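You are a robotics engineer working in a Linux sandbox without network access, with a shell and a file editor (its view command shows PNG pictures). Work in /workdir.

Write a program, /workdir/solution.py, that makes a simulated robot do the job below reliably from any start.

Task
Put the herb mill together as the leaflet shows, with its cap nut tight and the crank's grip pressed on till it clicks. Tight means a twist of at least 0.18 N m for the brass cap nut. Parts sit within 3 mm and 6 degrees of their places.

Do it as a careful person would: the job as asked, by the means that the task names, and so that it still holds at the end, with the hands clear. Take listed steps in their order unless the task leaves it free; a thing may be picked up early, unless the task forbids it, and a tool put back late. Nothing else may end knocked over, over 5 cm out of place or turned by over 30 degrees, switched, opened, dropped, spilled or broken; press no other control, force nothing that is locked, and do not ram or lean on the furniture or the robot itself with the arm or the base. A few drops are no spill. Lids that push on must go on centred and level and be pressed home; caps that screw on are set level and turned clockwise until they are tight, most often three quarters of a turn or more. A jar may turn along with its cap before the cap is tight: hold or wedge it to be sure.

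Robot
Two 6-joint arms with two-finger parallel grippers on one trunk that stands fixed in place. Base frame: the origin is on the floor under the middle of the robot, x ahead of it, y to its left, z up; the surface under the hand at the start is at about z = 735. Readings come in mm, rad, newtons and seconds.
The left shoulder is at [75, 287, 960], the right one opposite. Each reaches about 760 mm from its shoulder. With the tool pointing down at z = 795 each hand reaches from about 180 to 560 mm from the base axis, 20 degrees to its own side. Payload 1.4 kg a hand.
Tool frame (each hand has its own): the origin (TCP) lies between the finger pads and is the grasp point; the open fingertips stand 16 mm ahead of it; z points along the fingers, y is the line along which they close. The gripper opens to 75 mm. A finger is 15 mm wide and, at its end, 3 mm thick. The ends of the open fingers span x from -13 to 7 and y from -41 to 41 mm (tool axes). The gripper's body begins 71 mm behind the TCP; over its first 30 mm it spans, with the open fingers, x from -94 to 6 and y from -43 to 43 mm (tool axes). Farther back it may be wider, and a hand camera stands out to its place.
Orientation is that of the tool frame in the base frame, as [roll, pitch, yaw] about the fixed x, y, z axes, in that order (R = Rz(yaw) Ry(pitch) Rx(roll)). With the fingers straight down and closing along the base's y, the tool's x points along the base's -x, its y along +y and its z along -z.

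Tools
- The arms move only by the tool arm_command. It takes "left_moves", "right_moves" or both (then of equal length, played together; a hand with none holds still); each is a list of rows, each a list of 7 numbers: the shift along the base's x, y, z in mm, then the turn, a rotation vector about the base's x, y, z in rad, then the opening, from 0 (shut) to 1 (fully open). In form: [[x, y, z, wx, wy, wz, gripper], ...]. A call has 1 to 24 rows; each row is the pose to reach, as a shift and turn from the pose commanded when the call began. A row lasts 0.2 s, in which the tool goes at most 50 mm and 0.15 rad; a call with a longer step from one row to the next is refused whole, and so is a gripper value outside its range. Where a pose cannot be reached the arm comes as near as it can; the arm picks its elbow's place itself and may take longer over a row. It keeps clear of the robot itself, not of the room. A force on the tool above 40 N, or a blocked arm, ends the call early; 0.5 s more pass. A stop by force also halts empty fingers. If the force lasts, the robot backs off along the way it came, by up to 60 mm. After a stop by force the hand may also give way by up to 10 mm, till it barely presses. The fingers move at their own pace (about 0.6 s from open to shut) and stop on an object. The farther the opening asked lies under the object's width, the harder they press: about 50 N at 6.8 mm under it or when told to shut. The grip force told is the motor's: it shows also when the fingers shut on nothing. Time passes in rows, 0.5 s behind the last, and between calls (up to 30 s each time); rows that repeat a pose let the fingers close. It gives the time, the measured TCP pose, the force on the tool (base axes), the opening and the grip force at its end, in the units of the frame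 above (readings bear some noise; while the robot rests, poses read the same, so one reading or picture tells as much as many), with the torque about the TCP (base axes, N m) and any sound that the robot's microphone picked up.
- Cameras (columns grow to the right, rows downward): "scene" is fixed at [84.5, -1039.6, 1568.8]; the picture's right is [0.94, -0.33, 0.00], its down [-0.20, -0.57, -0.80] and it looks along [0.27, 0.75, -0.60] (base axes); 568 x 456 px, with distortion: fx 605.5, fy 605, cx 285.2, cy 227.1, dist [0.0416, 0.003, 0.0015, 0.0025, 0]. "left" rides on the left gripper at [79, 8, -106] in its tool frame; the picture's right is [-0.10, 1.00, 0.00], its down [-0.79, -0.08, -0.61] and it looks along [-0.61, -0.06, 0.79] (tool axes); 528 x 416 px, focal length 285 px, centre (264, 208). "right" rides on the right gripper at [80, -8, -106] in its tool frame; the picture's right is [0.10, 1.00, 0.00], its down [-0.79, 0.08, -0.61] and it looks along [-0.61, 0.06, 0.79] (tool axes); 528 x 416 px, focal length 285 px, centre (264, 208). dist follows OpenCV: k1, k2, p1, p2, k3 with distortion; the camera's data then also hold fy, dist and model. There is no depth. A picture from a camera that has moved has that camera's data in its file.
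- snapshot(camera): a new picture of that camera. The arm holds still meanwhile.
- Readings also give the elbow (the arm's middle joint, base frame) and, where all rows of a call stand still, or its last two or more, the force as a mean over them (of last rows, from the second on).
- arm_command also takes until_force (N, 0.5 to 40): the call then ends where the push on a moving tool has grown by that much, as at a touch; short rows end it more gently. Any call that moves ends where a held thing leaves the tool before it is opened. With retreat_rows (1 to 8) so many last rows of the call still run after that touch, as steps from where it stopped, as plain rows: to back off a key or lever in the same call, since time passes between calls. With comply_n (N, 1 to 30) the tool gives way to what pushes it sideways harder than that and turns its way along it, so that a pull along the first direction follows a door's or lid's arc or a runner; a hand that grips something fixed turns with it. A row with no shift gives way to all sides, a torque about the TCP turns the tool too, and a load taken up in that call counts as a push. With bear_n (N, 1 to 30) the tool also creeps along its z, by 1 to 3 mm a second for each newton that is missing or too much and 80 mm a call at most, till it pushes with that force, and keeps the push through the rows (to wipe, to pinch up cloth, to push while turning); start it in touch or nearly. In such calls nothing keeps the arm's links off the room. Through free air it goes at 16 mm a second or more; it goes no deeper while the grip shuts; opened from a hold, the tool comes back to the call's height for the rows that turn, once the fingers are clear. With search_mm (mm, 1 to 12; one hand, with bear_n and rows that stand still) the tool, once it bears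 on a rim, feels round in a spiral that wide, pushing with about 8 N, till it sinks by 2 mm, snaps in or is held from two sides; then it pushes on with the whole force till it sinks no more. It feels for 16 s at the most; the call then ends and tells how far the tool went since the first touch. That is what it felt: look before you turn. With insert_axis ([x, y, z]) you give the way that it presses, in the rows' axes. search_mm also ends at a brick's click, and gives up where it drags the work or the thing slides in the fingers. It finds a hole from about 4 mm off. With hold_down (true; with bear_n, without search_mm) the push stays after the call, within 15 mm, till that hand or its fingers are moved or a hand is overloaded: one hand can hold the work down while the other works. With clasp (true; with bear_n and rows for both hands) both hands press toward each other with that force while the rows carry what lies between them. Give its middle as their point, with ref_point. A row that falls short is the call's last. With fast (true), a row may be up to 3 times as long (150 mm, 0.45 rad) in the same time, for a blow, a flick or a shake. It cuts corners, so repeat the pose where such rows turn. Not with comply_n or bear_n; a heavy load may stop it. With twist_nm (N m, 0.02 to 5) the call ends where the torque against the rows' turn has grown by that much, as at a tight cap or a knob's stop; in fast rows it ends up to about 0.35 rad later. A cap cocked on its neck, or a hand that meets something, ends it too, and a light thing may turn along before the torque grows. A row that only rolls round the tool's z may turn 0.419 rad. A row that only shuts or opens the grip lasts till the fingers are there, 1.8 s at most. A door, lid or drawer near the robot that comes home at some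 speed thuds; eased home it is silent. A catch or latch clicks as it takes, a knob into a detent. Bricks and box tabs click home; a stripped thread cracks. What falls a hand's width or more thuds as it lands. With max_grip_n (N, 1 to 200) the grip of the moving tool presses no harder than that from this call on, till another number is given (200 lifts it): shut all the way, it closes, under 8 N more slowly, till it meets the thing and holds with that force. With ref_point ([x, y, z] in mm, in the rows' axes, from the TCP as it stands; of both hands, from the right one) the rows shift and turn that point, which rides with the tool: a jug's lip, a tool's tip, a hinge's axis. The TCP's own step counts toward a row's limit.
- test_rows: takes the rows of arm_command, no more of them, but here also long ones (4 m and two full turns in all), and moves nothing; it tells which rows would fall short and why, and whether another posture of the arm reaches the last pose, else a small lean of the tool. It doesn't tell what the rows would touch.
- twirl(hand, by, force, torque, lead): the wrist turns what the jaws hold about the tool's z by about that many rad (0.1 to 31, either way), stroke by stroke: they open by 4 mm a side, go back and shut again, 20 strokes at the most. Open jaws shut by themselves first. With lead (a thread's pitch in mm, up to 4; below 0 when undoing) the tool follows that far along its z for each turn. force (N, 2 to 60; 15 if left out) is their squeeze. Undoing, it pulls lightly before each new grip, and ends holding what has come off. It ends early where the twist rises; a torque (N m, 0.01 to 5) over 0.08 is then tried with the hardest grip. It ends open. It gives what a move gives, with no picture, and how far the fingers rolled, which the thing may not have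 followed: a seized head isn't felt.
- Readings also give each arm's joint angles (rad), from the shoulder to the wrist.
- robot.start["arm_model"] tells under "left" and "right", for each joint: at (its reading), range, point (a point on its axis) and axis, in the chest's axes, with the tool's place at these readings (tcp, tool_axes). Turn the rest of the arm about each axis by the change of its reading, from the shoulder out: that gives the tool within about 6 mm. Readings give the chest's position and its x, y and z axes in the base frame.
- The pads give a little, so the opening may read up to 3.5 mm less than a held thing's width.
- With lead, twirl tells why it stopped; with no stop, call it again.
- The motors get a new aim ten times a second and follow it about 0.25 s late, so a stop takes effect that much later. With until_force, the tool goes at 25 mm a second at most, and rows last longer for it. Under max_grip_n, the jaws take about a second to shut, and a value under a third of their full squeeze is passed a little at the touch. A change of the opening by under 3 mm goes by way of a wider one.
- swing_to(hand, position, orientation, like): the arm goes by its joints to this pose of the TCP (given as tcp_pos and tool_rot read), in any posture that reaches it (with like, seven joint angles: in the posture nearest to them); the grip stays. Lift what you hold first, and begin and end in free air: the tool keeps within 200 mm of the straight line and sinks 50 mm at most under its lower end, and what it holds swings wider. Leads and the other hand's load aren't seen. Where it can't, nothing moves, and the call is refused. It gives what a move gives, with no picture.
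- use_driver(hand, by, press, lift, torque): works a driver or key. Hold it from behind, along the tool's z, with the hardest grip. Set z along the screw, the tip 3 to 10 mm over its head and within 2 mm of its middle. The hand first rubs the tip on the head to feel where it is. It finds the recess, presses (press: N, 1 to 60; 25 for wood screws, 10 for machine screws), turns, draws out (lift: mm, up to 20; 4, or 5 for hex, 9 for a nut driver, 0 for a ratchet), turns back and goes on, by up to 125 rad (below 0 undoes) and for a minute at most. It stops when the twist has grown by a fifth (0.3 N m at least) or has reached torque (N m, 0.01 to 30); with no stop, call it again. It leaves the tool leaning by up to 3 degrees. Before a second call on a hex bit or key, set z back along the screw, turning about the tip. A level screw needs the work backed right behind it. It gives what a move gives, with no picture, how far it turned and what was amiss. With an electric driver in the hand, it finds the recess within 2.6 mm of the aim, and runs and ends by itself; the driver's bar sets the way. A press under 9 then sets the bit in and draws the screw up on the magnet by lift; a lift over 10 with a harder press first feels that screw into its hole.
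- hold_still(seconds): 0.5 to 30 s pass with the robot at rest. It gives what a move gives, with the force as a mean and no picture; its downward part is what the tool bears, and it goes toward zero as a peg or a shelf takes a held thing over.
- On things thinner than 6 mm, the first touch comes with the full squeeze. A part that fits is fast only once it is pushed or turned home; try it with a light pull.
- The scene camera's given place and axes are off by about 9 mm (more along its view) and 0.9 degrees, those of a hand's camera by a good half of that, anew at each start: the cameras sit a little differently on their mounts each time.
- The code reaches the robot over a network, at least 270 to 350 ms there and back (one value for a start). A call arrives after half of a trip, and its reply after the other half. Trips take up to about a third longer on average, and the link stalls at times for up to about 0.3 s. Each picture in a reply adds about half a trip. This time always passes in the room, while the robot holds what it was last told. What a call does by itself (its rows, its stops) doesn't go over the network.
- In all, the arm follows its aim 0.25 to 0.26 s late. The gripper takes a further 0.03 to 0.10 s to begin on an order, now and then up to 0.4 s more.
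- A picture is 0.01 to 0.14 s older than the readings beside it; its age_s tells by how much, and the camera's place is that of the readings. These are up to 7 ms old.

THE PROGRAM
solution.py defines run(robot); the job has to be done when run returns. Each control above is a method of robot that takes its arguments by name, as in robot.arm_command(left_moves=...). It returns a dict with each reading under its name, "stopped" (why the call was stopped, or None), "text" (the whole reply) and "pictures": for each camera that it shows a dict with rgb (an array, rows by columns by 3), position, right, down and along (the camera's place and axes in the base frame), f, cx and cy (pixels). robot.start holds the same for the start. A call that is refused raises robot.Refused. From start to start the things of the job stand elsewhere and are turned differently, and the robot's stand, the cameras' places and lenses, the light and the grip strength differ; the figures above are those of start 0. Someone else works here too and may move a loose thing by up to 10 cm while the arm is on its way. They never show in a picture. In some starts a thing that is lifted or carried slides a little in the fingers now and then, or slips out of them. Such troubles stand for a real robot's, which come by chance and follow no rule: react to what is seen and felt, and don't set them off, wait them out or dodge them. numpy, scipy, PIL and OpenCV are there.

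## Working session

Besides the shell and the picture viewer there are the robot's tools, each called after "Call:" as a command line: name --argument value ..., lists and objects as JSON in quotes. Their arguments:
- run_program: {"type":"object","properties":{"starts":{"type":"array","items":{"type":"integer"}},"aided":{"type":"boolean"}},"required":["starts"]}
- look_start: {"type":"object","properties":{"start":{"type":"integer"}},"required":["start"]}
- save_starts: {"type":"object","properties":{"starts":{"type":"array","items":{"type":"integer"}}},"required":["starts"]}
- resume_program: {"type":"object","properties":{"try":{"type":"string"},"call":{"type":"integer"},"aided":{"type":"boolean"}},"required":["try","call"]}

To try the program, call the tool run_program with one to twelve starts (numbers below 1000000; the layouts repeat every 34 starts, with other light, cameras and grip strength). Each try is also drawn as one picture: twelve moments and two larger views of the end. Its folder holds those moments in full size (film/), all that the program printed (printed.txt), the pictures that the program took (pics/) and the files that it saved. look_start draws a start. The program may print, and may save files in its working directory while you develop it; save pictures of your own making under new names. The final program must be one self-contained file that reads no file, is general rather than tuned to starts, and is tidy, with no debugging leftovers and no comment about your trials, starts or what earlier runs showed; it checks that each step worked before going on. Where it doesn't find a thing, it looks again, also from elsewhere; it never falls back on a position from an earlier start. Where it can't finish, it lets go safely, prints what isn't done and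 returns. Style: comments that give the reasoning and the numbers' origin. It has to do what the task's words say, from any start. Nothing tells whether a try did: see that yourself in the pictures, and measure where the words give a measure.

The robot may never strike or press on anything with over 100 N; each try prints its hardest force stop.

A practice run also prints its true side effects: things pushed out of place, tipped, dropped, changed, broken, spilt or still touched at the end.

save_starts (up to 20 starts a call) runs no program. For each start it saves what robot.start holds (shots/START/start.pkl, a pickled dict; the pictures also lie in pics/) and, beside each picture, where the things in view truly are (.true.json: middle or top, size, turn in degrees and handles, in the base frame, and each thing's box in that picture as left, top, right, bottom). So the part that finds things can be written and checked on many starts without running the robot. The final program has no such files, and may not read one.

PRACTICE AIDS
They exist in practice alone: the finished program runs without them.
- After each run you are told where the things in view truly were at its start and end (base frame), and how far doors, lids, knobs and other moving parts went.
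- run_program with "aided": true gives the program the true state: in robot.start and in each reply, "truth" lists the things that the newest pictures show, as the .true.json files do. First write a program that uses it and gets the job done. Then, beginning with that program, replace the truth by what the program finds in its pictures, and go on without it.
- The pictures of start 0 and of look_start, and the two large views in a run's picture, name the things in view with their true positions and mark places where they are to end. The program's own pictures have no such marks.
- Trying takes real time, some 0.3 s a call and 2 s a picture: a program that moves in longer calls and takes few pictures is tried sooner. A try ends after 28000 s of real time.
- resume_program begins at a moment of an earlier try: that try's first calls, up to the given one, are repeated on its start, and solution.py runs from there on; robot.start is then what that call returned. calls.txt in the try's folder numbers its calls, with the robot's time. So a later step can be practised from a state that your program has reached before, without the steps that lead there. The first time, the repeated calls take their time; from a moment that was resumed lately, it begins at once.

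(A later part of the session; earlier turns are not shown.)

```bash
cd /workdir; cat src/d_parts.py src/e_view.py src/f_calib.py
```

```text
# ---------------------------------------------------------------------------
# The things of the job. Sizes were measured in the hand cameras. Each frame has z = 0 at
# the thing's underside, as it sits in the mill.
# ---------------------------------------------------------------------------

TABLE, BOARD_TOP = 735.0, 744.0
# The board (its long side along y), its peg and its two rails: x and y from and to, and height.
BOARD_BLOCKS = [(-150, 150, -400, 400, 9), (-35, -19, 305, 321, 21), (-90, -54, -249, -237, 21), (-90, -54, -307, -295, 21)]
STAND = np.array([(-200, -452, 0), (162, 452, 862)])       # the robot's own platform, corner to corner
PIN = 70.0      # from the crank's hole to its pin
PADS = np.array([0.0, 0.0, 9.0])        # the middle of the finger pads, in the tool frame


def mill_shape():
    """The opening for the catch box faces -y; the collar's notches lie on the x axis."""
    shape = Shape(2.0).box(-69.4, 69.4, -69.4, 69.4, 3, 8.6).box(-68, 68, -68, 68, 0, 10.2, False)
    shape.box(-49.6, 49.6, 40, 50, 10, 50, False).lines((-49.6, 50, 10.2), (49.6, 50, 10.2))
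    shape.box(-54, 54, -50, 54, 50, 57.6)
    shape.lathe([(28.3, 57.6), (34.85, 57.6), (34.85, 73.6), (28.3, 73.6)], [1], [1])
    shape.lathe([(0, 57.6), (4.1, 57.6), (4.1, 80.6), (2.9, 83.6), (0, 83.6)], [3], [1, 2])
    for s in (-1, 1):
        shape.box(s * 28.8, s * 49.6, -49.5, 50, 10, 50, False)
        shape.lines((s * 28.8, -49.5, 50), (s * 28.8, -49.5, 10.2), (s * 49.6, -49.5, 10.2), (s * 49.6, 50, 10.2),
                    (s * 49.6, 50, 50)).lines((s * 49.6, -49.5, 10.2), (s * 49.6, -49.5, 50))
        shape.circle(28.3, 73.6, arc=(s * 90 - 77.5, s * 90 + 77.5)).circle(34.85, 73.6, arc=(s * 90 - 80, s * 90 + 80))
        for y in (-6.1, 6.1):
            shape.lines((s * 27.6, y, 73.6), (s * 34.3, y, 73.6))
    return shape


def ring_shape():
    shape = Shape(1).lathe([(22.35, 0), (27.8, 0), (27.8, 28.1), (26.3, 30.4), (22.35, 30.4)], [1, 3, 4], [1, 2])
    return shape.box(26.8, 34.3, -3.45, 3.45, 7.2, 13.1).box(-34.3, -26.8, -3.45, 3.45, 7.2, 13.1)


def cone_shape():
    profile = [(0, 0), (17.6, 0), (8, 22.2), (6, 22.2), (6, 90), (2.7, 90), (2.7, 97), (2.7, 109.5), (1.8, 111), (0, 111)]
    return Shape(1).lathe(profile, [1, 2, 4, 8], [1, 3, 6]).box(-4, 4, -4, 4, 90, 97, False)


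def crank_shape():
    """The square hole is at the origin, the pin on the x axis."""
    half = [(-12, -9.5), (-9.5, -11.9), (12, -11.9), (PIN, -8.4), (PIN + 5, -7), (PIN + 8.4, -2.6)]
    shape = Shape(1).prism(half + [(x, -y) for x, y in half[::-1]], 0, 7).loop(rectangle(-4.3, 4.3, -4.3, 4.3), 7)
    return shape.lathe([(0, 7), (4, 7), (4, 23.4), (2.3, 25.4), (0, 25.4)], [1, 3], [1, 2], at(PIN))


def box_shape():
    """The front plate's back is at y = 0, the knob toward -y."""
    shape = Shape().box(-33.7, 33.7, -6.1, 0, 0.6, 38.8).box(-27.4, 27.4, 0, 82.2, 0, 3, False)
    for wall in ((-27.4, -23.9, 0, 82.2), (23.9, 27.4, 0, 82.2), (-27.4, 27.4, 78.7, 82.2), (-27.4, 27.4, 0, 3.5)):
        shape.box(*wall, 0, 36.1, False)
    for z in (0, 36.1):
        shape.lines((-27.4, 0, z), (-27.4, 82.2, z), (27.4, 82.2, z), (27.4, 0, z))
    for x in (-27.4, 27.4):
        shape.lines((x, 82.2, 0), (x, 82.2, 36.1))
    shape.loop(rectangle(-23.9, 23.9, 3.5, 78.7), 36.1).loop(rectangle(-23.9, 23.9, 3.5, 78.7), 3)
    return shape.lathe([(0, 0), (4.7, 0), (4.7, 8), (8, 11), (8, 19), (0, 19)], [4], [1, 2, 3], at(0, -6.1, 20) @ turned(0, 90))


def board_shape():
    shape = Shape(6.0)
    for block in BOARD_BLOCKS:
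        shape.box(*block[:4], 0, block[4], block is BOARD_BLOCKS[0])
    return shape


def grips(tips, width, leans, yaws=(0,), x=0.0, y=0.0, seats=True, cost=0.0):
    """Ways to hold a part: the tool's pose in the part's frame, the width between the fingers
    and the lean. The pads, 9 mm ahead of the TCP, meet over (x, y); the fingertips end at `tips`.
    seats: the part can be put into the mill in this hold; cost: how much less sure it is."""
    found = []
    for yaw, lean in itertools.product(yaws, leans):
        sin, cos = np.sin(np.radians(lean)), np.cos(np.radians(lean))
        height = tips + 7.3 * cos + max(5.1 * sin, -8.5 * sin)
        found.append(SimpleNamespace(tool=tool_at((x, y, height), yaw, lean) @ pose(-PADS), width=width, lean=lean,
                                     seats=seats, cost=cost + abs(lean) / 20))
    return found


class Part:
    def __init__(self, name, shape, spin=360, ways=(), seat=0.0, weight=0.0):
        """spin: the turn about z after which it is the same to the hand; seat: its height in
        the mill; weight: in N, where the arm feels it."""
        self.name, self.shape, self.grips, self.seat, self.weight = name, shape, ways, seat, weight
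        self.spins = turned(2, np.arange(0, 360, spin))
        self.middle, self.radius = shape.middle, shape.radius

    @cached_property
    def body(self):
        """Points all through it."""
        grid = lattice(*np.linspace(*self.shape.bounds, 30).T)
        return grid[self.shape.distance(grid) < 0]

    @cached_property
    def balance(self):
        return self.body.mean(0)

    @cached_property
    def skin(self):
        """Points about 3 mm apart all over its convex hull."""
        points = [row for a, b, c in self.shape.cloud[ConvexHull(self.shape.cloud).simplices]
                  for left, right in span([a, a], [b, c], 4) for row in span(left, right, 3)]
        return thinned(np.array(points), 2)


ROUND, LEANS = 15, range(-30, 51, 10)
BOARD = Part("work board", board_shape())
FACE = np.array([(x, y, z) for x, z in ((-96, 0), (96, 265)) for y in (-210, 210)], float)     # the leaflet leans back
LEAFLET = Part("leaflet", Shape().convex(np.vstack([FACE, FACE[2:] * [1, 1, 0]])))
MILL = Part("mill body", mill_shape(), 360, grips(67, 8.2, LEANS, range(0, 360, 15)), weight=10)
SCREEN = Part("brass screen", Shape(1).lathe(
    [(4.55, 0), (27.2, 0), (27.2, 2.7), (24.1, 2.7), (24.1, 1), (8.8, 1), (8.8, 14), (4.55, 14)], [1, 2, 3, 6, 7], [5]),
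    ROUND, grips(4.5, 17.6, LEANS), 57.8)
RING = Part("ring burr", ring_shape(), 180, grips(16.5, 55.6, LEANS, range(0, 180, 15)), 60.8)
CONE = Part("cone burr", cone_shape(), ROUND, grips(34, 12, range(-120, 121, 10)), 71.6)
HOPPER = Part("red hopper", Shape().lathe(
    [(28.6, 0), (31.6, 0), (31.6, 14.2), (46.8, 37.7), (46.8, 51.2), (44.35, 51.2), (44.35, 40), (22.15, 14.2),
     (28.6, 14.2)], [1, 4, 5, 7], [1, 2, 3]), ROUND, grips(41, 2.5, LEANS, (-90, 90), x=45.6), 78.2)
LID = Part("hopper lid", Shape().lathe(
    [(6.3, 0), (41.7, 0), (41.7, 5), (47.4, 6), (47.4, 8.4), (12.65, 12.6), (12.65, 25), (6.3, 25)], [4, 5, 6, 7], [5]),
    ROUND, grips(15, 25.3, LEANS), 122.5)
SPACER = Part("white spacer", Shape(1).lathe([(6.55, 0), (11, 0), (11, 14), (6.55, 14)], [1, 2, 3], [1]),
              ROUND, grips(3.5, 22, LEANS), 147.6)
# Held by its pin, the crank may swing down unless the fingers close along its length.
CRANK = Part("crank", crank_shape(), 360, grips(0.5, 24, LEANS, (0, 180), x=6, cost=0.5)
             + grips(0.5, 22, LEANS, (0, 180), x=28, seats=False)
             + grips(10, 8, LEANS, (60, 90, 120, 240, 270, 300), x=PIN, seats=False, cost=3.5)
             + grips(10, 8, LEANS, (0, 30, 150, 180, 210, 330), x=PIN, seats=False, cost=7), 161.6)
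NUT = Part("brass cap nut", Shape(1).lathe(
    [(0, 0), (8.9, 0), (8.9, 3.6), (13.2, 3.6), (13.2, 13.5), (12.6, 14), (9, 16.9), (4.5, 18.8), (0, 19.6)], [1, 3, 5], [3, 5, 6]),
    ROUND, grips(3.5, 26.4, LEANS), 170.8)
GRIP = Part("crank grip", Shape(1).lathe(
    [(0, 0), (8.1, 0), (13.3, 13), (13.8, 24.5), (11.7, 31.3), (5.7, 35.2), (0, 35.2)], [1, 4], [1, 2, 3, 4]),
    ROUND, grips(13, 27, LEANS), 168.6)
BOX = Part("catch box", box_shape(), 360, grips(21, 54.8, (30, 40, 50), [90], y=22) + grips(18, 54.8, LEANS, (-90, 90), y=30, seats=False)
           + grips(27, 9.6, LEANS, (0, 180), y=-1.3, seats=False), 10.2)
PARTS = [SCREEN, RING, CONE, HOPPER, LID, SPACER, CRANK, NUT, GRIP, BOX]


# ---------------------------------------------------------------------------
# Seeing: a shape's edges are laid over a picture and its pose is moved till they fit.
# ---------------------------------------------------------------------------

def spread(sideways, height, tilt, spin):
    """How well a pose is known, as the inverse variances of a nudge: mm, mm, degrees, degrees."""
    return np.diag(np.r_[sideways, sideways, height, np.radians([tilt, tilt, spin])] ** -2.0)


class View:
    """A hand camera's picture, with the arm's readings at that time."""

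    def __init__(self, arm, picture):
        self.arm, self.motor = arm, arm.motor
        self.rgb = np.asarray(picture["rgb"])
        self.focal, self.centre = picture["f"], np.array([picture["cx"], picture["cy"]])
        # The square root evens out the contrast between light and shade.
        self.image = cv2.GaussianBlur(np.sqrt(self.rgb.astype(np.float32)) * 16, (0, 0), 0.6)
        self.pieces = hand_pieces(arm.opening)
        self.blockers = []      # (shape, pose) of other things that may hide an edge
        self.update()

    def update(self):
        """Places the camera as the arm's calibration now has it."""
        self.tool = forward(self.arm.base, true_joints(self.motor, self.arm.errors))
        self.camera = self.tool @ self.arm.mount

    @property
    def eye(self):
        return self.camera[:3, 3]

    def project(self, points):
        local = apply(inv(self.camera), points)
        return self.centre + self.focal * local[..., :2] / np.maximum(local[..., 2:], 1)

    def ray(self, pixel):
        return unit(np.r_[(pixel - self.centre) / self.focal, 1]) @ self.camera[:3, :3].T

    @cached_property
    def hulls(self):
        stand = apply(inv(self.tool), list(itertools.product(*STAND.T)))
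        return [planes_of(piece) for piece in self.pieces + [stand]]

    def add_hand(self, arm):
        """The other hand hides things too."""
        self.hulls = self.hulls + [planes_of(apply(inv(self.tool) @ arm.tool, piece)) for piece in hand_pieces(arm.opening)]

    def shows(self, points):
        """Which points lie in the picture and aren't behind the hand or another thing."""
        pixels = self.project(points)
        shown = ((pixels > 4) & (pixels < np.array(self.rgb.shape[1::-1]) - 4)).all(-1)
        ends, eye = apply(inv(self.tool), points), self.arm.mount[:3, 3]
        for planes in self.hulls if shown.any() else ():
            start, rate = planes[:, :3] @ eye + planes[:, 3] - 0.8, planes[:, :3] @ (ends[shown] - eye).T
            crossing = -start[:, None] / np.where(np.abs(rate) < 1e-9, 1e-9, rate)
            enter, leave = np.where(rate < 0, crossing, 0).max(0), np.where(rate >= 0, crossing, 1).min(0)
            shown[shown] = enter >= np.minimum(leave, 1)
        rays = unit(points - self.eye)
        for shape, T in self.blockers:
            way = T[:3, :3] @ shape.middle + T[:3, 3] - self.eye
            near = shown & (way @ way - (rays @ way) ** 2 < shape.radius ** 2)
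            if near.any():
                back = inv(T)
                shown[near] = ~shape.hides(apply(back, points[near]), apply(back, self.eye))
        return shown

    @cached_property
    def tints(self):
        """Per pixel, the logarithms of red and of blue over green, which shade leaves alone, and of green."""
        return np.log(cv2.GaussianBlur(self.rgb.astype(np.float32), (0, 0), 0.8) + 4) @ np.float32([[1, 0, 0], [-1, -1, 1], [0, 1, 0]])

    @cached_property
    def busy(self):
        """Per pixel, how many edges are near (0 to 1)."""
        return np.minimum(cv2.GaussianBlur(self.edge_maps[::2, 64:-64, 64:-64].mean(0, dtype=np.float32), (0, 0), 5) / 30, 1)

    def sample(self, image, points):
        """An image's values at those of the points that show, and which these are."""
        shown = self.shows(points)
        col, row = self.project(points[shown]).astype(int).T
        return image[row, col], shown

    def outline(self, shape, T, most=None):
        """A shape's visible edge points (in its own frame) and their planes' normals."""
        points, normals = shape.contour(apply(inv(T), self.eye), most)
        shown = self.shows(apply(T, points))
        return points[shown], normals[shown]

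    def across(self, T, normals):
        return unit((normals @ T[:3, :3].T @ self.camera[:3, :3])[:, :2])

    def edges(self, pixels, across, reach):
        """Per point, how far along `across` the likeliest edge lies, and how clear it is (0 to 1)."""
        steps = np.arange(-reach - 1, reach + 1.01, 0.5)
        lines = pixels[:, None] + steps[:, None] * across[:, None] - 0.5
        strip = 0
        for aside in (-1, 0, 1):
            spots = (lines + aside * (across[:, ::-1] * [1, -1])[:, None]).astype(np.float32)
            strip = strip + cv2.remap(self.image, spots, None, cv2.INTER_CUBIC, borderMode=cv2.BORDER_REPLICATE) / 3
        slope = norm(strip[:, 2:] - strip[:, :-2])
        before, here, after = slope[:, :-2], slope[:, 1:-1], slope[:, 2:]
        peak = (here >= before) & (here > after)
        offset = np.where(peak, steps[2:-2] + 0.25 * (before - after) / np.minimum(before - 2 * here + after, -1e-6), 0)
        clear = peak * here / (here + 8)
        best = np.arange(len(pixels)), (clear * np.exp(-0.5 * (offset / (0.6 * reach)) ** 2)).argmax(1)
        return offset[best], clear[best]

    @cached_property
    def edge_maps(self):
        """For 12 directions, how clearly an edge runs across that direction at each pixel."""
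        gx, gy = cv2.Scharr(self.image, -1, 1, 0) / 32, cv2.Scharr(self.image, -1, 0, 1) / 32
        xx, xy, yy = (gx * gx).sum(2), (gx * gy).sum(2), (gy * gy).sum(2)
        slopes = [np.sqrt(np.maximum(xx * c * c + 2 * xy * c * s + yy * s * s, 0))
                  for c, s in [(float(np.cos(a)), float(np.sin(a))) for a in np.arange(12) * np.pi / 12]]
        maps = []
        for k in range(12):
            excess = np.maximum(slopes[k] - slopes[k - 6], 0)
            maps.append(np.pad(cv2.GaussianBlur(excess / (excess + 5) * 255, (0, 0), 1.0).astype(np.uint8), 64))
        return np.array(maps)

    def slide(self, shape, T, reach):
        """Slides a shape's outline by up to `reach` pixels to where most edges lie under it.
        Gives the match (0 to 1) and the pose shifted across the line of sight."""
        points, normals = self.outline(shape, T, 200)
        if len(points) < 12:
            return 0.0, T
        pick = np.linspace(0, len(points) - 1, min(len(points), 160)).astype(int)
        pixels = self.project(apply(T, points[pick]))
        ways = np.round(heading(self.across(T, normals[pick])) / 15).astype(int) % 12
        total = np.zeros((2 * reach + 1,) * 2, np.float32)
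        for (col, row), way in zip(pixels.astype(int) + 64 - reach, ways):
            total += self.edge_maps[way, row:row + 2 * reach + 1, col:col + 2 * reach + 1]
        row, col = np.unravel_index(total.argmax(), total.shape)
        middle = apply(T, points.mean(0))
        ray = self.ray(self.project(middle) + [col - reach, row - reach])
        return total.max() / 255 / len(pick), shifted(T, self.eye + ray * norm(middle - self.eye) - middle)

    def fit(self, shape, T, known, reaches=(4, 3, 2, 1.5, 1.5), expected=None):
        """Moves a pose till the shape's edges lie on those of the picture; `known` holds it near
        the expected pose. Gives the pose, the share of the outline that fits, and what this
        picture alone says about a nudge from it (normal equations `weight`, `pull`)."""
        expected = T if expected is None else expected
        fit = SimpleNamespace(pose=T, share=0.0, length=0.0, weight=np.zeros((6, 6)), pull=np.zeros(6), view=self)
        stretch = 0.0
        for count, reach in enumerate(reaches):
            if count % 2 == 0:
                points, normals = self.outline(shape, fit.pose)
            if len(points) < 10:
                break
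            placed, across = apply(fit.pose, points), self.across(fit.pose, normals)
            spokes = placed - placed.mean(0)
            placed = placed + stretch * spokes
            offset, clear = self.edges(self.project(placed), across, reach)
            local = apply(inv(self.camera), placed)
            scale = self.focal / local[:, 2:]
            slope = np.c_[across, -(across * local[:, :2]).sum(1) / local[:, 2]] * scale @ self.camera[:3, :3].T
            rows = np.c_[slope, np.cross(placed - fit.pose[:3, 3], slope), (slope * spokes).sum(1)]
            # Neighbouring points err alike: 8 pixels of outline count as one reading, good to 0.3 pixels.
            span = shape.spacing * scale[:, 0]
            weights = clear / (1 + (offset / (0.3 * reach)) ** 2) * span / 8 / 0.3 ** 2
            weight, pull = (rows.T * weights) @ rows, (rows.T * weights) @ offset
            # Blur and glare make an outline up to 0.3 pixels too wide or narrow, so its size is
            # left a little free; otherwise it would be taken for a change in distance.
            stiffness = (0.002 + 0.25 / np.mean(norm(spokes) * scale[:, 0])) ** -2
            own, shared, rest = weight[6, 6] + stiffness, weight[6, :6], pull[6] - stiffness * stretch
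            fit.weight, pull = weight[:6, :6] - np.outer(shared, shared) / own, pull[:6] - shared * rest / own
            step = np.linalg.solve(fit.weight + known, pull + known @ gap(expected, fit.pose))
            growth = (rest - shared @ step) / own
            fit.pose, fit.pull, stretch = nudged(fit.pose, step), pull - fit.weight @ step, stretch + growth
            fit.length = span.sum()
            fit.share = np.mean(np.minimum(clear / 0.4, 1) * (np.abs(offset - rows @ np.r_[step, growth]) < 0.7))
        return fit

    def seek(self, shape, T, known, reach, depths=(0,), expected=None):
        """Slides a shape to its likeliest place, at several distances, and fits it there. After a
        short reach, a fit that stays near T is preferred."""
        points = apply(T, self.outline(shape, T)[0])
        large = len(points) and np.ptp(self.project(points), axis=0).max() > 200
        sight = unit(points.mean(0) - self.eye) if len(points) else UP
        slides = sorted((self.slide(shape, shifted(T, sight * far), reach) for far in depths), key=lambda found: -found[0])
        starts = [(start, 0) for _, start in slides[:2] if reach] + [(T, 0.06)] * (reach <= 10)
        reaches = (9, 7, 5, 4) * bool(large and reach > 10) + (4, 3, 3, 2, 2, 1.5, 1.5)
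        fits = [(self.fit(shape, start, known, reaches, T if expected is None else expected), bonus) for start, bonus in starts]
        return max(fits, key=lambda found: found[0].share + found[1])[0]


# ---------------------------------------------------------------------------
# Calibration. The readings are off by a few degrees and the cameras sit loosely. Both errors
# stay the same within a start, so they follow from seeing the same things from several poses.
# ---------------------------------------------------------------------------

ERROR_SIZES = np.radians([1.0, 1.3, 1.4, 2.2, 1.4, 1.8, 0.001, 0.3, 0.4, 0.8, 0.001, 0.001])     # offsets, sags


class Thing:
    """A part at one place, with the pictures that show it there."""

    def __init__(self, part, T, known=spread(200, 8, 10, 60)):
        self.part, self.pose, self.sightings = part, T, []
        self.guess, self.known = T, known       # unless told otherwise: on the table, the board or its edge

    @property
    def middle(self):
        return apply(self.pose, self.part.middle)

    def saw(self, fit):
        """Keeps a fit, in the camera's axes. The arm model leaves the camera's place open by
        0.6 mm and 0.15 degrees, which is added to the fit's own doubt."""
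        back = inv(fit.view.camera)
        axes = np.kron(np.eye(2), back[:3, :3])
        local = back @ fit.pose
        doubt = axes @ np.linalg.inv(fit.weight + spread(100, 100, 60, 60)) @ axes.T
        lever = np.eye(6)
        lever[:3, 3:] = np.cross(local[:3, 3], np.eye(3))
        shake = lever @ np.linalg.inv(spread(0.6, 0.6, 0.15, 0.15)) @ lever.T
        self.sightings.append(SimpleNamespace(
            arm=fit.view.arm, motor=fit.view.motor, local=local, lean=doubt @ axes @ fit.pull,
            scale=np.linalg.cholesky(np.linalg.inv(doubt + shake)).T))


def find_mount(view):
    """Places the camera on its hand by the open fingers' outline. It may sit 15 mm from where
    it is said to be, but is turned by only half a degree."""
    arm, shape = view.arm, finger_edges(view.arm.opening)
    hulls, view.hulls = view.hulls, []
    sight = unit(view.tool[:3, 3] - view.eye)
    tries = sorted((view.slide(shape, shifted(view.tool, sight * far), 40) for far in np.arange(-16, 16.1, 1.5)),
                   key=lambda found: -found[0])
    fit = max((view.fit(shape, T, spread(8, 8, 0.3, 0.3), (4, 3, 3, 2, 2, 1.5, 1.5)) for _, T in tries[:3]),
              key=lambda fit: fit.share)
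    view.hulls = hulls
    if fit.share > 0.6:
        arm.mount = arm.mount_seen = inv(fit.pose) @ view.camera
    return fit.share > 0.6


def adjust(arms, things, rounds=3):
    """Finds the joint errors, camera mounts and poses of things that agree best with all
    sightings (Gauss-Newton; a sighting that disagrees with the rest counts less)."""
    things = [thing for thing in things if thing.sightings]
    seen = [(k, s) for k, thing in enumerate(things) for s in thing.sightings]
    which, side = np.array([k for k, _ in seen]), np.array([arms.index(s.arm) for _, s in seen])
    motor, local, lean, scale = (np.array([getattr(s, key) for _, s in seen]) for key in ("motor", "local", "lean", "scale"))
    bases, rows = np.array([arm.base for arm in arms])[side], np.arange(len(seen))

    def misfit(step):
        """The sightings' residuals if all arms (18 numbers) and all things (6) take this step."""
        errors = np.array([arm.errors for arm in arms])[side] + step[:12]
        mounts = np.array([pose(step[12:15], rodrigues(step[15:18])) @ arm.mount for arm in arms])[side]
        poses = nudged(np.array([thing.pose for thing in things]), step[18:])[which]
        cameras = forward(bases, true_joints(motor, errors)) @ mounts
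        return (scale @ (gap(inv(cameras) @ poses, local) - lean)[..., None])[..., 0]

    for _ in range(rounds):
        residual = misfit(np.zeros(24))
        slopes = np.stack([(misfit(1e-5 * step) - residual) / 1e-5 for step in np.eye(24)], -1)
        J = np.zeros((len(seen), 6, 36 + 6 * len(things)))
        for k in range(24):
            J[rows, :, 18 * side + k if k < 18 else 18 + 6 * which + k] = slopes[..., k]
        trust = 1 / np.sqrt(1 + (residual ** 2).sum(1) / max(20, 3 * np.median((residual ** 2).sum(1))))
        J, residual = (J * trust[:, None, None]).reshape(6 * len(seen), -1), (residual * trust[:, None]).ravel()
        # The fingers fix the mount about the TCP.
        known = [np.r_[ERROR_SIZES ** -2.0, spread(0.5, 0.5, 0.4, 0.4).diagonal()] for arm in arms]
        known += [thing.known.diagonal() for thing in things]
        back = [np.r_[USUAL_ERRORS - arm.errors, gap(arm.mount_seen @ inv(arm.mount), np.eye(4))] for arm in arms]
        back += [gap(thing.guess, thing.pose) for thing in things]
        known, back = np.concatenate(known), np.concatenate(back)
        step = np.linalg.solve(J.T @ J + np.diag(known), known * back - J.T @ residual)
        for arm, own in zip(arms, step[:36].reshape(2, 18)):
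            arm.errors = arm.errors + own[:12]
            arm.mount = pose(own[12:15], rodrigues(own[15:])) @ arm.mount
        for thing, own in zip(things, step[36:].reshape(-1, 6)):
            thing.pose = nudged(thing.pose, own)
    return norm(misfit(np.zeros(24)))
```

```bash
cd /workdir; cat src/g_room.py src/g_sight.py src/h_plan.py
```

```text
# ---------------------------------------------------------------------------
# The room: what stands where, and how the arms get past it.
# ---------------------------------------------------------------------------

@cache
def hand_spheres(opening):
    """Spheres (x, y, z, radius) in the tool frame that cover a hand. The fingertips are bare
    points; farther back the radius adds room for what isn't known exactly."""
    spheres = []
    for piece, step, radius in zip(finger_pieces(opening), (5, 7, 12) * 2, (0, 2, 5) * 2):
        for a, b in ((0, 2), (1, 3)):
            for left, right in span(piece[[a, b]], piece[[a + 4, b + 4]], step * 1.4):
                spheres += [(*point, radius) for point in span(left, right, step)]
    spheres += [(x, y, -78, 14) for x in span(-88, 0, 15) for y in span(-40, 40, 15)]
    spheres += [(-44, 0, z, 52) for z in (-115, -145)] + [(*point, 16) for point in span((0, 0, -115), (80, 0, -115), 20)]
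    return np.array(spheres + [(86, 0, -112, 30)])


def arm_spheres(arm, joints, opening=None, load=None):
    """Centres and radii of spheres that cover an arm, its hand and a load (points in the tool frame)."""
    shoulder, elbow, forearm, wrist, tool = links(arm.base, joints)
    hand = hand_spheres(round(arm.opening if opening is None else opening))
    if load is not None:
        hand = np.vstack([hand, np.c_[load, np.zeros(len(load))]])
    centres = [apply(shoulder, span((0, 0, 130), (0, 0, UPPER_ARM), 70)), apply(elbow, span((-60, 0, 0), (-60, 0, 245), 50)),
               apply(wrist, [(0, 0, 0), (-60, 0, 0)]), apply(tool, hand[:, :3])]
    return np.concatenate(centres, -2), np.r_[np.full(11, 50.0), hand[:, 3]]


def load_of(arm):
    """Points all over the held part, in the tool frame. Under a heavy one the arm sags unevenly."""
    if arm.held:
        points = thinned(arm.held.skin, arm.held.radius / 5)
        return apply(arm.hold, np.vstack([points, points - arm.load * UP]) if arm.load else points)


class Room:
    def __init__(self, arms):
        self.arms, self.things = arms, {}
        self.reserved = []      # where the mill is to stand

    def ground(self, points):
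        """The height of the table or board under points."""
        if BOARD not in self.things:
            return np.full(points.shape[:-1], BOARD_TOP)
        back = inv(self.things[BOARD].pose)
        x, y = (points @ back[k, :3] + back[k, 3] for k in (0, 1))
        return TABLE + reduce(np.maximum, (height * ((x > x0) & (x < x1) & (y > y0) & (y < y1)) for x0, x1, y0, y1, height in BOARD_BLOCKS))

    def rested(self, part, T):
        """The pose in which a part comes to rest when it is let down from T: it tips for as
        long as its weight sinks."""
        centre, turn = apply(T, part.balance), T[:3, :3]
        ways = np.vstack([np.zeros(3), turned(2, np.arange(0, 360, 30))[:, :3, 0]])
        for step in np.radians([3, 1, 0.3]):
            for _ in range(40):
                turns = rodrigues(step * ways) @ turn
                skin = centre + (part.skin - part.balance) @ np.swapaxes(turns, 1, 2)
                skin = skin[:, skin[0, :, 2] < skin[0, :, 2].min() + 28]       # nothing higher can touch
                lift = (self.ground(skin) - skin[..., 2]).max(1)
                best = (lift + 0.05 * step * ways.any(1)).argmin()
                turn = turns[best]
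                if not best:
                    break
        return pose(centre + lift[best] * UP, turn) @ pose(-part.balance)

    def height(self, part, T):
        """How far a part is above the ground."""
        skin = apply(T, part.skin)
        return (skin[:, 2] - self.ground(skin)).min()

    def is_flat(self, part, T):
        """Is the ground level under a part and 4 mm around it?"""
        skin = apply(T, part.skin)[:, None] + 4 * turned(2, [0, 90, 180, 270])[:, :3, 0]
        return np.ptp(self.ground(skin)) < 1

    def distance(self, points, parts, reach):
        """From points to the nearest of these parts, or `reach` if that is less."""
        flat = points.reshape(-1, 3)
        nearest = np.full(len(flat), float(reach))
        for part in parts:
            local = apply(inv(self.things[part].pose), flat)
            near = ((local > part.shape.bounds[0] - reach) & (local < part.shape.bounds[1] + reach)).all(1)
            if near.any():
                nearest[near] = np.minimum(nearest[near], part.shape.distance(local[near]))
        return nearest.reshape(points.shape[:-1])

    def fixed_distance(self, points):
        """From points to the robot's stand and arm columns, and to the wall on its left."""
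        x, y, z = np.moveaxis(points, -1, 0)
        stand = norm(points - np.clip(points, *STAND))
        column = norm(np.stack([x - 60, np.abs(y) - 300, np.maximum(z - 950, 0)], -1)) - 50
        wall = (self.things[BOARD].pose[1, 3] + 595 if BOARD in self.things else 470) - y
        return np.minimum(np.minimum(stand, column), wall)

    def clearance(self, arm, joints, opening=None, load=None, snug=(), skip=(), other=None):
        """The least room around an arm, for each of a stack of joint angles. Toward the ground and
        the `snug` parts, whose places the camera will tell exactly, each mm counts as 4."""
        centres, radii = arm_spheres(arm, joints, opening, load)
        parts = [part for part in self.things if part not in skip]
        exact = np.minimum(centres[..., 2] - TABLE, self.distance(centres, [p for p in parts if p in snug or p is BOARD], 80))
        rough = np.minimum(self.fixed_distance(centres), self.distance(centres, [p for p in parts if p not in snug and p is not BOARD], 80))
        room = np.minimum(4 * (exact - radii), rough - radii - 2).min(-1)
        partner = self.arms[arm is self.arms[0]]
        others = arm_spheres(partner, partner.joints if other is None else other, load=load_of(partner))
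        return np.minimum(room, apart((centres, radii), others))

    def route(self, arm, start, goal, skip=()):
        """Joint angles that lead to the goal: straight there, or else first up, then over, then down."""
        ends, best = np.array([start, goal]), (-np.inf, None)
        heights = forward(arm.base, ends)[:, 2, 3]
        wanted = min(15, self.clearance(arm, ends, load=load_of(arm), skip=skip).min() - 1)
        for level in [0, *(heights.max() + np.array([0, 20, 45, 75, 110, 150, 200]))]:
            rises = [[raised(arm, end, rise) for rise in span(0, max(0, level - height), 30)] for end, height in zip(ends, heights)]
            knots = np.array(rises[0] + rises[1][::-1])
            if np.isnan(knots).any():
                continue
            path = np.vstack([span(a, b, 0.04) for a, b in zip(knots, knots[1:])])
            room = self.clearance(arm, path, load=load_of(arm), skip=skip)
            tips = forward(arm.base, path)[:, :3, 3]
            aside = np.minimum(norm(tips[:, :2] - tips[0, :2]), norm(tips[:, :2] - tips[-1, :2]))
            spare = (room - np.minimum(15, wanted + aside / 3)).min()
            if spare >= 0:
                return knots[1:]
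            best = max(best, (room.min(), knots[1:]), key=lambda found: found[0])
        if best[0] < min(0, wanted):
            raise Trouble("there is no free way for the arm")
        return best[1]


def apart(first, second):
    """The room between one arm's spheres, in any number of postures, and the other's, less 8 mm.
    Of the small spheres every eighth will do."""
    (a, ra), (b, rb) = [(centres[..., few, :], radii[few]) for centres, radii in (first, second)
                        for few in [(radii > 15) | (np.arange(len(radii)) % 8 == 0)]]
    rooms = [(cdist(some, b) - rb).min(1) - ra for some in a.reshape(-1, *a.shape[-2:])]
    return np.reshape(rooms, a.shape[:-1]).min(-1) - 8


def raised(arm, joints, rise):
    """Joint angles for the tool that much higher; where it can't, it leans outward."""
    T = shifted(forward(arm.base, joints), rise * UP)
    side = np.cross(unit((T[:3, 3] - arm.base) * [1, 1, 0]), UP)
    leans = np.radians(np.arange(0, 61, 4))[:, None]
    found = inverse(arm.base, nudged(T, np.c_[0 * leans * side, leans * side]))
    good = (arm.slack(found) > min(0.05, arm.slack(joints) - 0.01)) & (np.abs(found - joints).max(1) < 1.5)
    return found[good.argmax()] if good.any() else np.full(6, np.nan)


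# ---------------------------------------------------------------------------
# Finding things. The board comes first: its wood is the measure for all colours, and its
# outline gives a first calibration.
# ---------------------------------------------------------------------------

def wood_of(views):
    """The board's tint in a camera's pictures. The board always lies right in front of the robot."""
    middle = lattice(span(360, 450, 6), span(-250, 250, 6), [BOARD_TOP])
    return np.median(np.vstack([view.sample(view.tints, middle)[0] for view in views]), 0)


def alike(tints, colour, width):
    """From 1 where a tint is within the widths of a colour, to 0 at twice that."""
    off = (tints - np.float32(colour)) / np.float32(width)
    return np.clip(2 - np.sqrt(np.einsum("...i,...i", off, off)), 0, 1)


def find_board(arms, views):
    masks = []
    for view in views:
        masks.append(copy.copy(view))
        wood = alike(view.tints, view.arm.wood, (0.1, 0.13, 0.7))
        masks[-1].image = cv2.GaussianBlur(np.dstack([wood * 60] * 3), (0, 0), 1)
    ground = lattice(span(150, 750, 10), span(-600, 600, 10), [BOARD_TOP])
    votes = np.zeros(len(ground))
    for mask in masks:
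        wood, shown = mask.sample(mask.image[..., 0], ground)
        votes[shown] += wood - 25
    tries = at(*lattice(span(280, 530, 10), span(-170, 170, 10), [TABLE], (-5, 0, 5)).T)
    T = max(tries, key=lambda T: votes[(np.abs(apply(inv(T), ground)[:, :2]) < (150, 400)).all(1)].sum())
    board = Thing(BOARD, T, spread(50, 0.3, 0.05, 10))
    top = Shape(6.0).convex(np.eye(4, 3)).loop(rectangle(*BOARD_BLOCKS[0][:4]), BOARD_TOP - TABLE)
    for reaches in ((30, 24, 18, 12, 9, 6, 4, 3), (14, 9, 6, 4, 3, 2), (6, 4, 3, 2)):
        board.sightings = []
        for mask in masks:
            mask.update()
            fit = mask.fit(top, board.pose, spread(30, 15, 3, 3), reaches)
            if fit.share > 0.4:
                board.saw(fit)
        if len(board.sightings) < 3:
            raise Trouble("the work board is not to be seen")
        adjust(arms, [board])
    for view in views:
        view.update()
    return board


def table_of(views, board):
    behind = apply(board.pose, lattice(span(165, 220, 6), span(-380, 380, 10), [0]))
    return np.median(np.vstack([view.sample(view.tints, behind)[0] for view in views]), 0)


# Tints of the materials less that of the board's wood, and how much they vary, as the cameras show them.
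RED, BRASS = ((1.0, 0.05, -1.3), (0.45, 0.3, 1.3)), ((0.15, -1.0, -0.6), (0.2, 0.45, 1.1))
BROWN, BEECH = ((0.23, -0.1, -1.0), (0.15, 0.27, 0.8)), ((0.14, -0.22, -0.2), (0.08, 0.14, 0.7))
STEEL, BLACK = ((-0.12, 0.14, -0.8), (0.1, 0.13, 0.6)), ((-0.17, 0.25, -1.1), (0.15, 0.2, 0.8))
WHITE = ((-0.14, 0.23, 0.4), (0.07, 0.1, 0.5))
# Large and striking things first: where one of them is, no smaller one can be.
COLOURS = {HOPPER: [RED], MILL: [BROWN, BLACK], LID: [BROWN, STEEL], BOX: [BROWN], SCREEN: [BRASS], CRANK: [BLACK, STEEL],
           RING: [STEEL], CONE: [STEEL, BLACK], NUT: [BRASS], SPACER: [WHITE], GRIP: [BEECH]}


def likeness(view, colours):
    """Per pixel, how much it looks like one of these materials and not like the table."""
    like = np.max([alike(view.tints, view.arm.wood + colour, width) for colour, width in colours], 0)
    return like * (1 - alike(view.tints, view.arm.table, (0.035, 0.04, 0.3)))


def find_leaflet(views, board):
    """It stands behind the board, and is moved till it covers most of the white in the pictures."""
    masks = [likeness(view, [WHITE]) - 0.3 for view in views]
    face = np.vstack([span(left, right, 25) for left, right in span(FACE[:2], FACE[2:], 35)])
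    T = board.pose @ at(360)
    for size in (4, 2, 2, 1, 1):
        tries = T @ at(*(size * lattice((-8, 0, 8), (-25, 0, 25), [0], (-2, 0, 2))).T)
        votes = np.zeros((len(tries), len(face)))
        for view, mask in zip(views, masks):
            white, shown = view.sample(mask, apply(tries, face).reshape(-1, 3))
            votes.ravel()[shown] += white
        T = tries[votes.sum(1).argmax()]
    return Thing(LEAFLET, T @ at(-15))      # its foot is the dimmest part, and comes out short by that


@cache
def rests_of(part):
    """The ways in which a part can lie on level ground, upright first, with its weight over the origin."""
    found = []
    for turn in [np.eye(4), *turned(1, [90, 180, 270]), *turned(0, [90, 270])][:3 if len(part.spins) > 2 else 6]:
        T = Room([]).rested(part, turn)
        if all(((part.spins @ inv(T))[:, :3, 2] @ other[2, :3]).max() < 0.9 for other in found):
            found.append(shifted(T, -apply(T, part.balance) * [1, 1, 0] - BOARD_TOP * UP))
    heights = [apply(T, part.balance)[2] for T in found]
    return [T for T, height in zip(found, heights) if T is found[0] or height < min(heights) + 20]


def likely_spots(room, masks, part, centre, reach):
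    """Places on the ground where all the pictures show a part's colours, the likeliest first."""
    board = room.things[BOARD].pose[:2, 3]
    axes = span(*np.clip(centre[0] + np.array([-reach, reach]), board[0] - 190, 780), 4), \
        span(*np.clip(centre[1] + np.array([-reach, reach]), board[1] - 560, board[1] + 560), 4)
    spots = lattice(*axes, [0])
    spots[:, 2] = room.ground(spots)
    total, seen = np.zeros((2, len(spots)))
    for view, mask in masks.items():
        # Grey parts have the colour of shadows, but more edges.
        mask = np.pad(mask * view.busy if part in (CRANK, RING, CONE) else mask, 1, constant_values=-1)
        for corners in [apply(T, shape.cloud) for shape, T in view.blockers] + [apply(view.tool, piece) for piece in view.pieces]:
            outline = cv2.convexHull(np.clip(view.project(corners) + 1, -2000, 2000).astype(np.int32))
            cv2.fillConvexPoly(cv2.polylines(mask, [outline], True, -1, 5), outline, -1)
        col, row = np.clip(view.project(spots + min(part.balance[2], 15) * UP) + 1, 0, np.array(mask.shape[::-1]) - 1).astype(int).T
        over_stand = view.eye[0] + (spots[:, 0] - view.eye[0]) * (view.eye[2] - STAND[1, 2]) / (view.eye[2] - TABLE) > STAND[1, 0] + 3
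        shown = over_stand & (mask[row, col] >= 0)
        total += shown * mask[row, col]
        seen += shown
    # A part differs from what is around it; a shadow or a wall doesn't.
    near, wide = (cv2.GaussianBlur((total / (seen + 0.7)).reshape(len(axes[0]), -1), (0, 0), part.radius / cells).ravel()
                  for cells in (16, 4))
    score = (near - wide) * (room.distance(spots + 5 * UP, [LEAFLET], 50) > 40)
    for _ in range(16):
        best = spots[score.argmax()]
        if score.max() > 0.03:
            yield best
        score[norm(spots - best) < 0.6 * part.radius + 20] = 0


def clearest(views, points, count):
    """The pictures that show most of these points, and from nearest."""
    worth = np.array([view.shows(points).mean() ** 2 / norm(view.eye - points.mean(0)) for view in views])
    return [views[k] for k in np.argsort(-worth)[:count] if worth[k] > worth.max() / 6]


def rating(views, masks, part, T):
    """How well a part's outline and colours agree with the pictures, and its surroundings don't.
    The part itself gets 0.4 to 0.9, other things up to 0.35."""
    body, total, seen = part.body[::len(part.body) // 100], 0.0, 0.0
    for view in views[:4]:
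        match, slid = view.slide(part.shape, T, 4)
        fit = view.fit(part.shape, slid, spread(5, 3, 5, 5), (3, 2, 1.5, 1.5))
        like, shown = view.sample(masks[view], apply(fit.pose, body))
        cloud = apply(fit.pose, part.shape.cloud)
        rim = cloud[cv2.convexHull(view.project(cloud).astype(np.float32), returnPoints=False)[:, 0]]
        halo = np.vstack([span(a, b, 8) + 7 * unit(np.cross(b - a, a - view.eye)) for a, b in zip(rim, np.roll(rim, -1, 0))])
        around = view.sample(masks[view], halo)[0]
        total += shown.mean() * match * fit.share * (1 + like.sum() / max(1, len(like))) * (1 - around.sum() / (2 * len(around) + 10))
        seen += shown.mean()
    return total / (seen + 0.4)


def combined(views, part, T, known):
    """The pose that suits the fits in all pictures best. Each camera's place is open by 2 mm."""
    fits = [fit for fit in (view.seek(part.shape, T, known, 6) for view in views) if fit.share > 0.5]
    weights = [np.linalg.inv(np.linalg.inv(fit.weight + known / 100) + np.linalg.inv(spread(2, 2, 1, 1))) for fit in fits]
    pull = sum((weight @ gap(fit.pose, T) for weight, fit in zip(weights, fits)), np.zeros(6))
    return nudged(T, np.linalg.solve(sum(weights) + known / 4, pull)), fits


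def best_yaw(fits, part):
    """The turn that a nearly symmetric part lacks: it is told by the few edges that differ."""
    turns = turned(2, np.arange(0, 360, 90) if part is MILL else np.arange(0, 180, 5))
    votes = np.zeros(len(turns))
    for fit, (k, turn) in itertools.product(fits, enumerate(turns)):
        view, T = fit.view, fit.pose @ turn
        points, normals = view.outline(part.shape, T)
        if part is RING:
            points, normals = (rows[norm(points[:, :2]) > 29] for rows in (points, normals))
        if len(points):
            offset, clear = view.edges(view.project(apply(T, points)), view.across(T, normals), 1.5)
            votes[k] += (clear * (np.abs(offset) < 1) - 0.25).sum() / norm(view.eye - T[:3, 3]) ** 2
    return turns[votes.argmax()]


def search(room, views, part, fallen, centre=(0, 0), reach=1000):
    """Finds a part in pictures. Gives its rating and pose. A `fallen` part may lie on any side."""
    for view in views:
        view.blockers = [(other.shape, thing.pose) for other, thing in room.things.items() if other not in (part, BOARD)]
    masks = {view: likeness(view, COLOURS[part]) for view in views}
    # A step of yaw moves the outline by about 7 mm.
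    turns = np.vstack([turned(2, np.arange(0, 360, 360 if len(part.spins) > 1 and abs(rest[2, 2]) > 0.9 else 400 / part.radius)) @ rest
                       for rest in rests_of(part)[:None if fallen else 1]])
    found = [(0.0, None, None)]
    for spot in likely_spots(room, masks, part, centre, reach):
        good = clearest(views, spot + 0.6 * part.radius * lattice((-1, 0, 1), (-1, 0, 1), (0.1, 0.7)), 5)
        slides = [(*view.slide(part.shape, shifted(turn, spot), int(6 + 0.35 * part.radius * view.focal / norm(view.eye - spot))), view)
                  for view in good[:2] for turn in turns]
        tried = []
        for _, T, view in sorted(slides, key=lambda slide: -slide[0]):
            if len(tried) < 4 and all(norm(gap(T, other) / [8, 8, 30, 0.4, 0.4, 0.4]) > 1 for other in tried):
                tried.append(T)
                sight = view.eye - apply(T, part.balance)
                T = view.seek(part.shape, room.rested(part, shifted(T, -sight * room.height(part, T) / sight[2])), spread(8, 2, 6, 8), 8).pose
                found.append((rating(good, masks, part, T) - 0.03 * (tilt_of(T) > 45), T, good))
        if max(each[0] for each in found) > 0.5:
            break
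    score, T, good = max(found, key=lambda each: each[0])
    if good:
        T, fits = combined(good, part, T, spread(5, 2, 6, 6))
        if part is SPACER and tilt_of(T) > 135:      # both its ends are alike
            T = T @ pose(part.middle) @ turned(0, 180) @ pose(-part.middle)
        if part in (MILL, RING):
            T = T @ best_yaw(fits, part)
    return score, T
# ---------------------------------------------------------------------------
# Planning: which arm holds a part in which way, and where it changes its hold if no
# single hold suits both ends.
# ---------------------------------------------------------------------------

def way_out(tool):
    """Upward, within the plane of the fingers."""
    closing = tool[..., :3, 1]
    return unit(UP - closing * closing[..., 2:])


def park_of(arm):
    return inverse(arm.base, tool_at((200, 1.03 * arm.base[1], 1000)))


def open_for(grip):
    return min(75.0, grip.width + 16)


def pose_costs(room, arm, stations, opening, snug=(), load=None):
    """How awkward it is for an arm to pass through tool poses (one stack for each station on
    the way); infinite where it can't. Near a joint's end or another thing it costs more."""
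    joints = inverse(arm.base, np.array(stations))
    slack = arm.slack(joints).min(0)
    cost = np.full(slack.shape, np.inf)
    good = slack > 0.07
    if good.any():
        parked = park_of(room.arms[arm is room.arms[0]])
        free = np.min([room.clearance(arm, each[good], opening, load, snug, other=parked) for each in joints], 0)
        cost[good] = np.where(free > 0, 12 * np.maximum(0.3 - slack[good], 0) + 0.3 * np.maximum(12 - free, 0), np.inf)
    return cost


SMALL = 25      # a part under this radius is hidden from a watcher who faces the back of a finger


def hold_costs(room, part, T, rise, picking, snug=()):
    """The cost of each hold [arm, spin, grip] on a part at pose T, with the hand coming down
    from `rise` above. To pick, it also needs a look from farther back."""
    thing = room.things[part]
    kept, thing.pose = thing.pose, T
    tools = T @ part.spins[:, None] @ np.array([grip.tool for grip in part.grips])
    openings = np.array([open_for(grip) for grip in part.grips])
    costs = np.zeros((2,) + tools.shape[:2])
    for k, arm in enumerate(room.arms):
        for opening in set(openings):
            some = tools[:, openings == opening]
            stations = [some, shifted(some, rise * way_out(some))] + [some @ at(z=-70)] * picking
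            costs[k][:, openings == opening] = pose_costs(room, arm, stations, opening, (part, *snug))
        if picking:
            sight = np.linspace(apply(tools, arm.mount[:3, 3]), apply(T, part.balance), 14)[2:-1]
            others = [other for other in room.things if other not in (part, BOARD)]
            costs[k] += 4 * (np.minimum(room.fixed_distance(sight), room.distance(sight, others, 10)).min(0) < 6)
        elif part.radius < SMALL:
            costs[k] += 3 * (tools[..., :3, 1] @ unit((T[:3, 3] - room.arms[1 - k].base) * [1, 1, 0])) ** 2
    thing.pose = kept
    return costs + [grip.cost for grip in part.grips]


def lifts(part):
    """Which grips can lift a part: leaning by over 30 degrees, the wrist gives way under the mill."""
    return np.array([not part.weight or grip.lean <= 30 for grip in part.grips])


def overlap(part, T=np.eye(4)):
    """How far the hand rises till its fingers are clear of a part."""
    return np.ptp(apply(T, part.shape.cloud)[:, 2]) * 0.6 + 12


def free_spots(room, part, count=5):
    """Level places with room around them, spread over the board, the handiest first."""
    board = room.things[BOARD].pose
    size = min(part.radius, 85)
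    spots = apply(board, [(x, y, 9) for x in span(size - 140, 140 - size, 15) for y in span(-330, 330, 20)])
    others = [other for other in room.things if other not in (part, BOARD)]
    free = np.min([room.distance(spots + UP * z, others, 150) for z in (2, 25, 110)], 0) - size
    fittings = apply(board, [(-27, 313, 9), (-72, -243, 9), (-72, -301, 9)])
    free = np.minimum(np.minimum(free, norm(spots[:, None] - fittings).min(1) - size - 15), spots[:, 0] - size - 175)
    for T in room.reserved if part is not MILL else ():
        free = np.minimum(free, norm(spots - T[:3, 3]) - size - 110)
    cost = np.where(free > 8, np.abs(spots[:, 0] - 330) + 0.4 * np.abs(spots[:, 1]) + 4 * np.maximum(50 - free, 0), np.inf)
    found = []
    while len(found) < count and np.isfinite(cost.min()):
        found.append(spots[cost.argmin()])
        cost[norm(spots - found[-1]) < 100] = np.inf
    return found


def stops_for(room, part):
    """Poses in which a part may be set down on its way: upright, or lying as it lies now."""
    now = pose(turn=room.things[part].pose[:3, :3])
    turns = [turned(2, yaw) for yaw in range(0, 360 // len(part.spins), 30)]
    if tilt_of(now) > 60:
        turns += [turned(2, yaw) @ now for yaw in range(0, 360, 30)]
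    return [room.rested(part, pose(spot) @ turn @ pose(-part.middle)) for spot in free_spots(room, part) for turn in turns]


HOP = 7.0       # setting a part down once more costs as much as a very awkward hold


def plan_hop(room, part, goals, rise, snug=(), allowed=True, shun=0.0):
    """The first hop of the cheapest way to bring a part to one of the goal poses. shun: further
    costs of the holds, for those that have failed."""
    now = room.things[part].pose
    start = hold_costs(room, part, now, overlap(part, now), True, snug) + shun
    ends = [(T, np.where(allowed, hold_costs(room, part, T, rise, False, snug), np.inf)) for T in goals]
    value = [0.0] * len(ends)
    if min((start.min(1) + cost.min(1)).min() for _, cost in ends) > HOP:
        ends += [(T, np.where(lifts(part), hold_costs(room, part, T, overlap(part, T), True), np.inf)) for T in stops_for(room, part)]
        best = np.array([cost.min(1) for _, cost in ends])
        value = np.where(np.arange(len(ends)) < len(goals), 0, np.inf)
        for _ in range(4):
            onward = (best + value[:, None, None]).min(0)
            value = np.minimum(value, (best + onward).min((1, 2)) + HOP)
    totals = np.array([start.min(1) + cost.min(1) + rest for (_, cost), rest in zip(ends, value)])
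    if not np.isfinite(totals.min()):
        raise Trouble(f"no hand can take the {part.name} from where it lies to where it belongs")
    end, side, k = np.unravel_index(totals.argmin(), totals.shape)
    T, cost = ends[end]
    first, last = part.spins[start[side, :, k].argmin()], part.spins[cost[side, :, k].argmin()]
    grip = part.grips[k]
    return SimpleNamespace(arm=room.arms[side], grip=grip, grasp=first @ grip.tool, to=T @ last @ inv(first),
                           final=end < len(goals), cost=totals.min(), choice=(side, start[side, :, k].argmin(), k))
```

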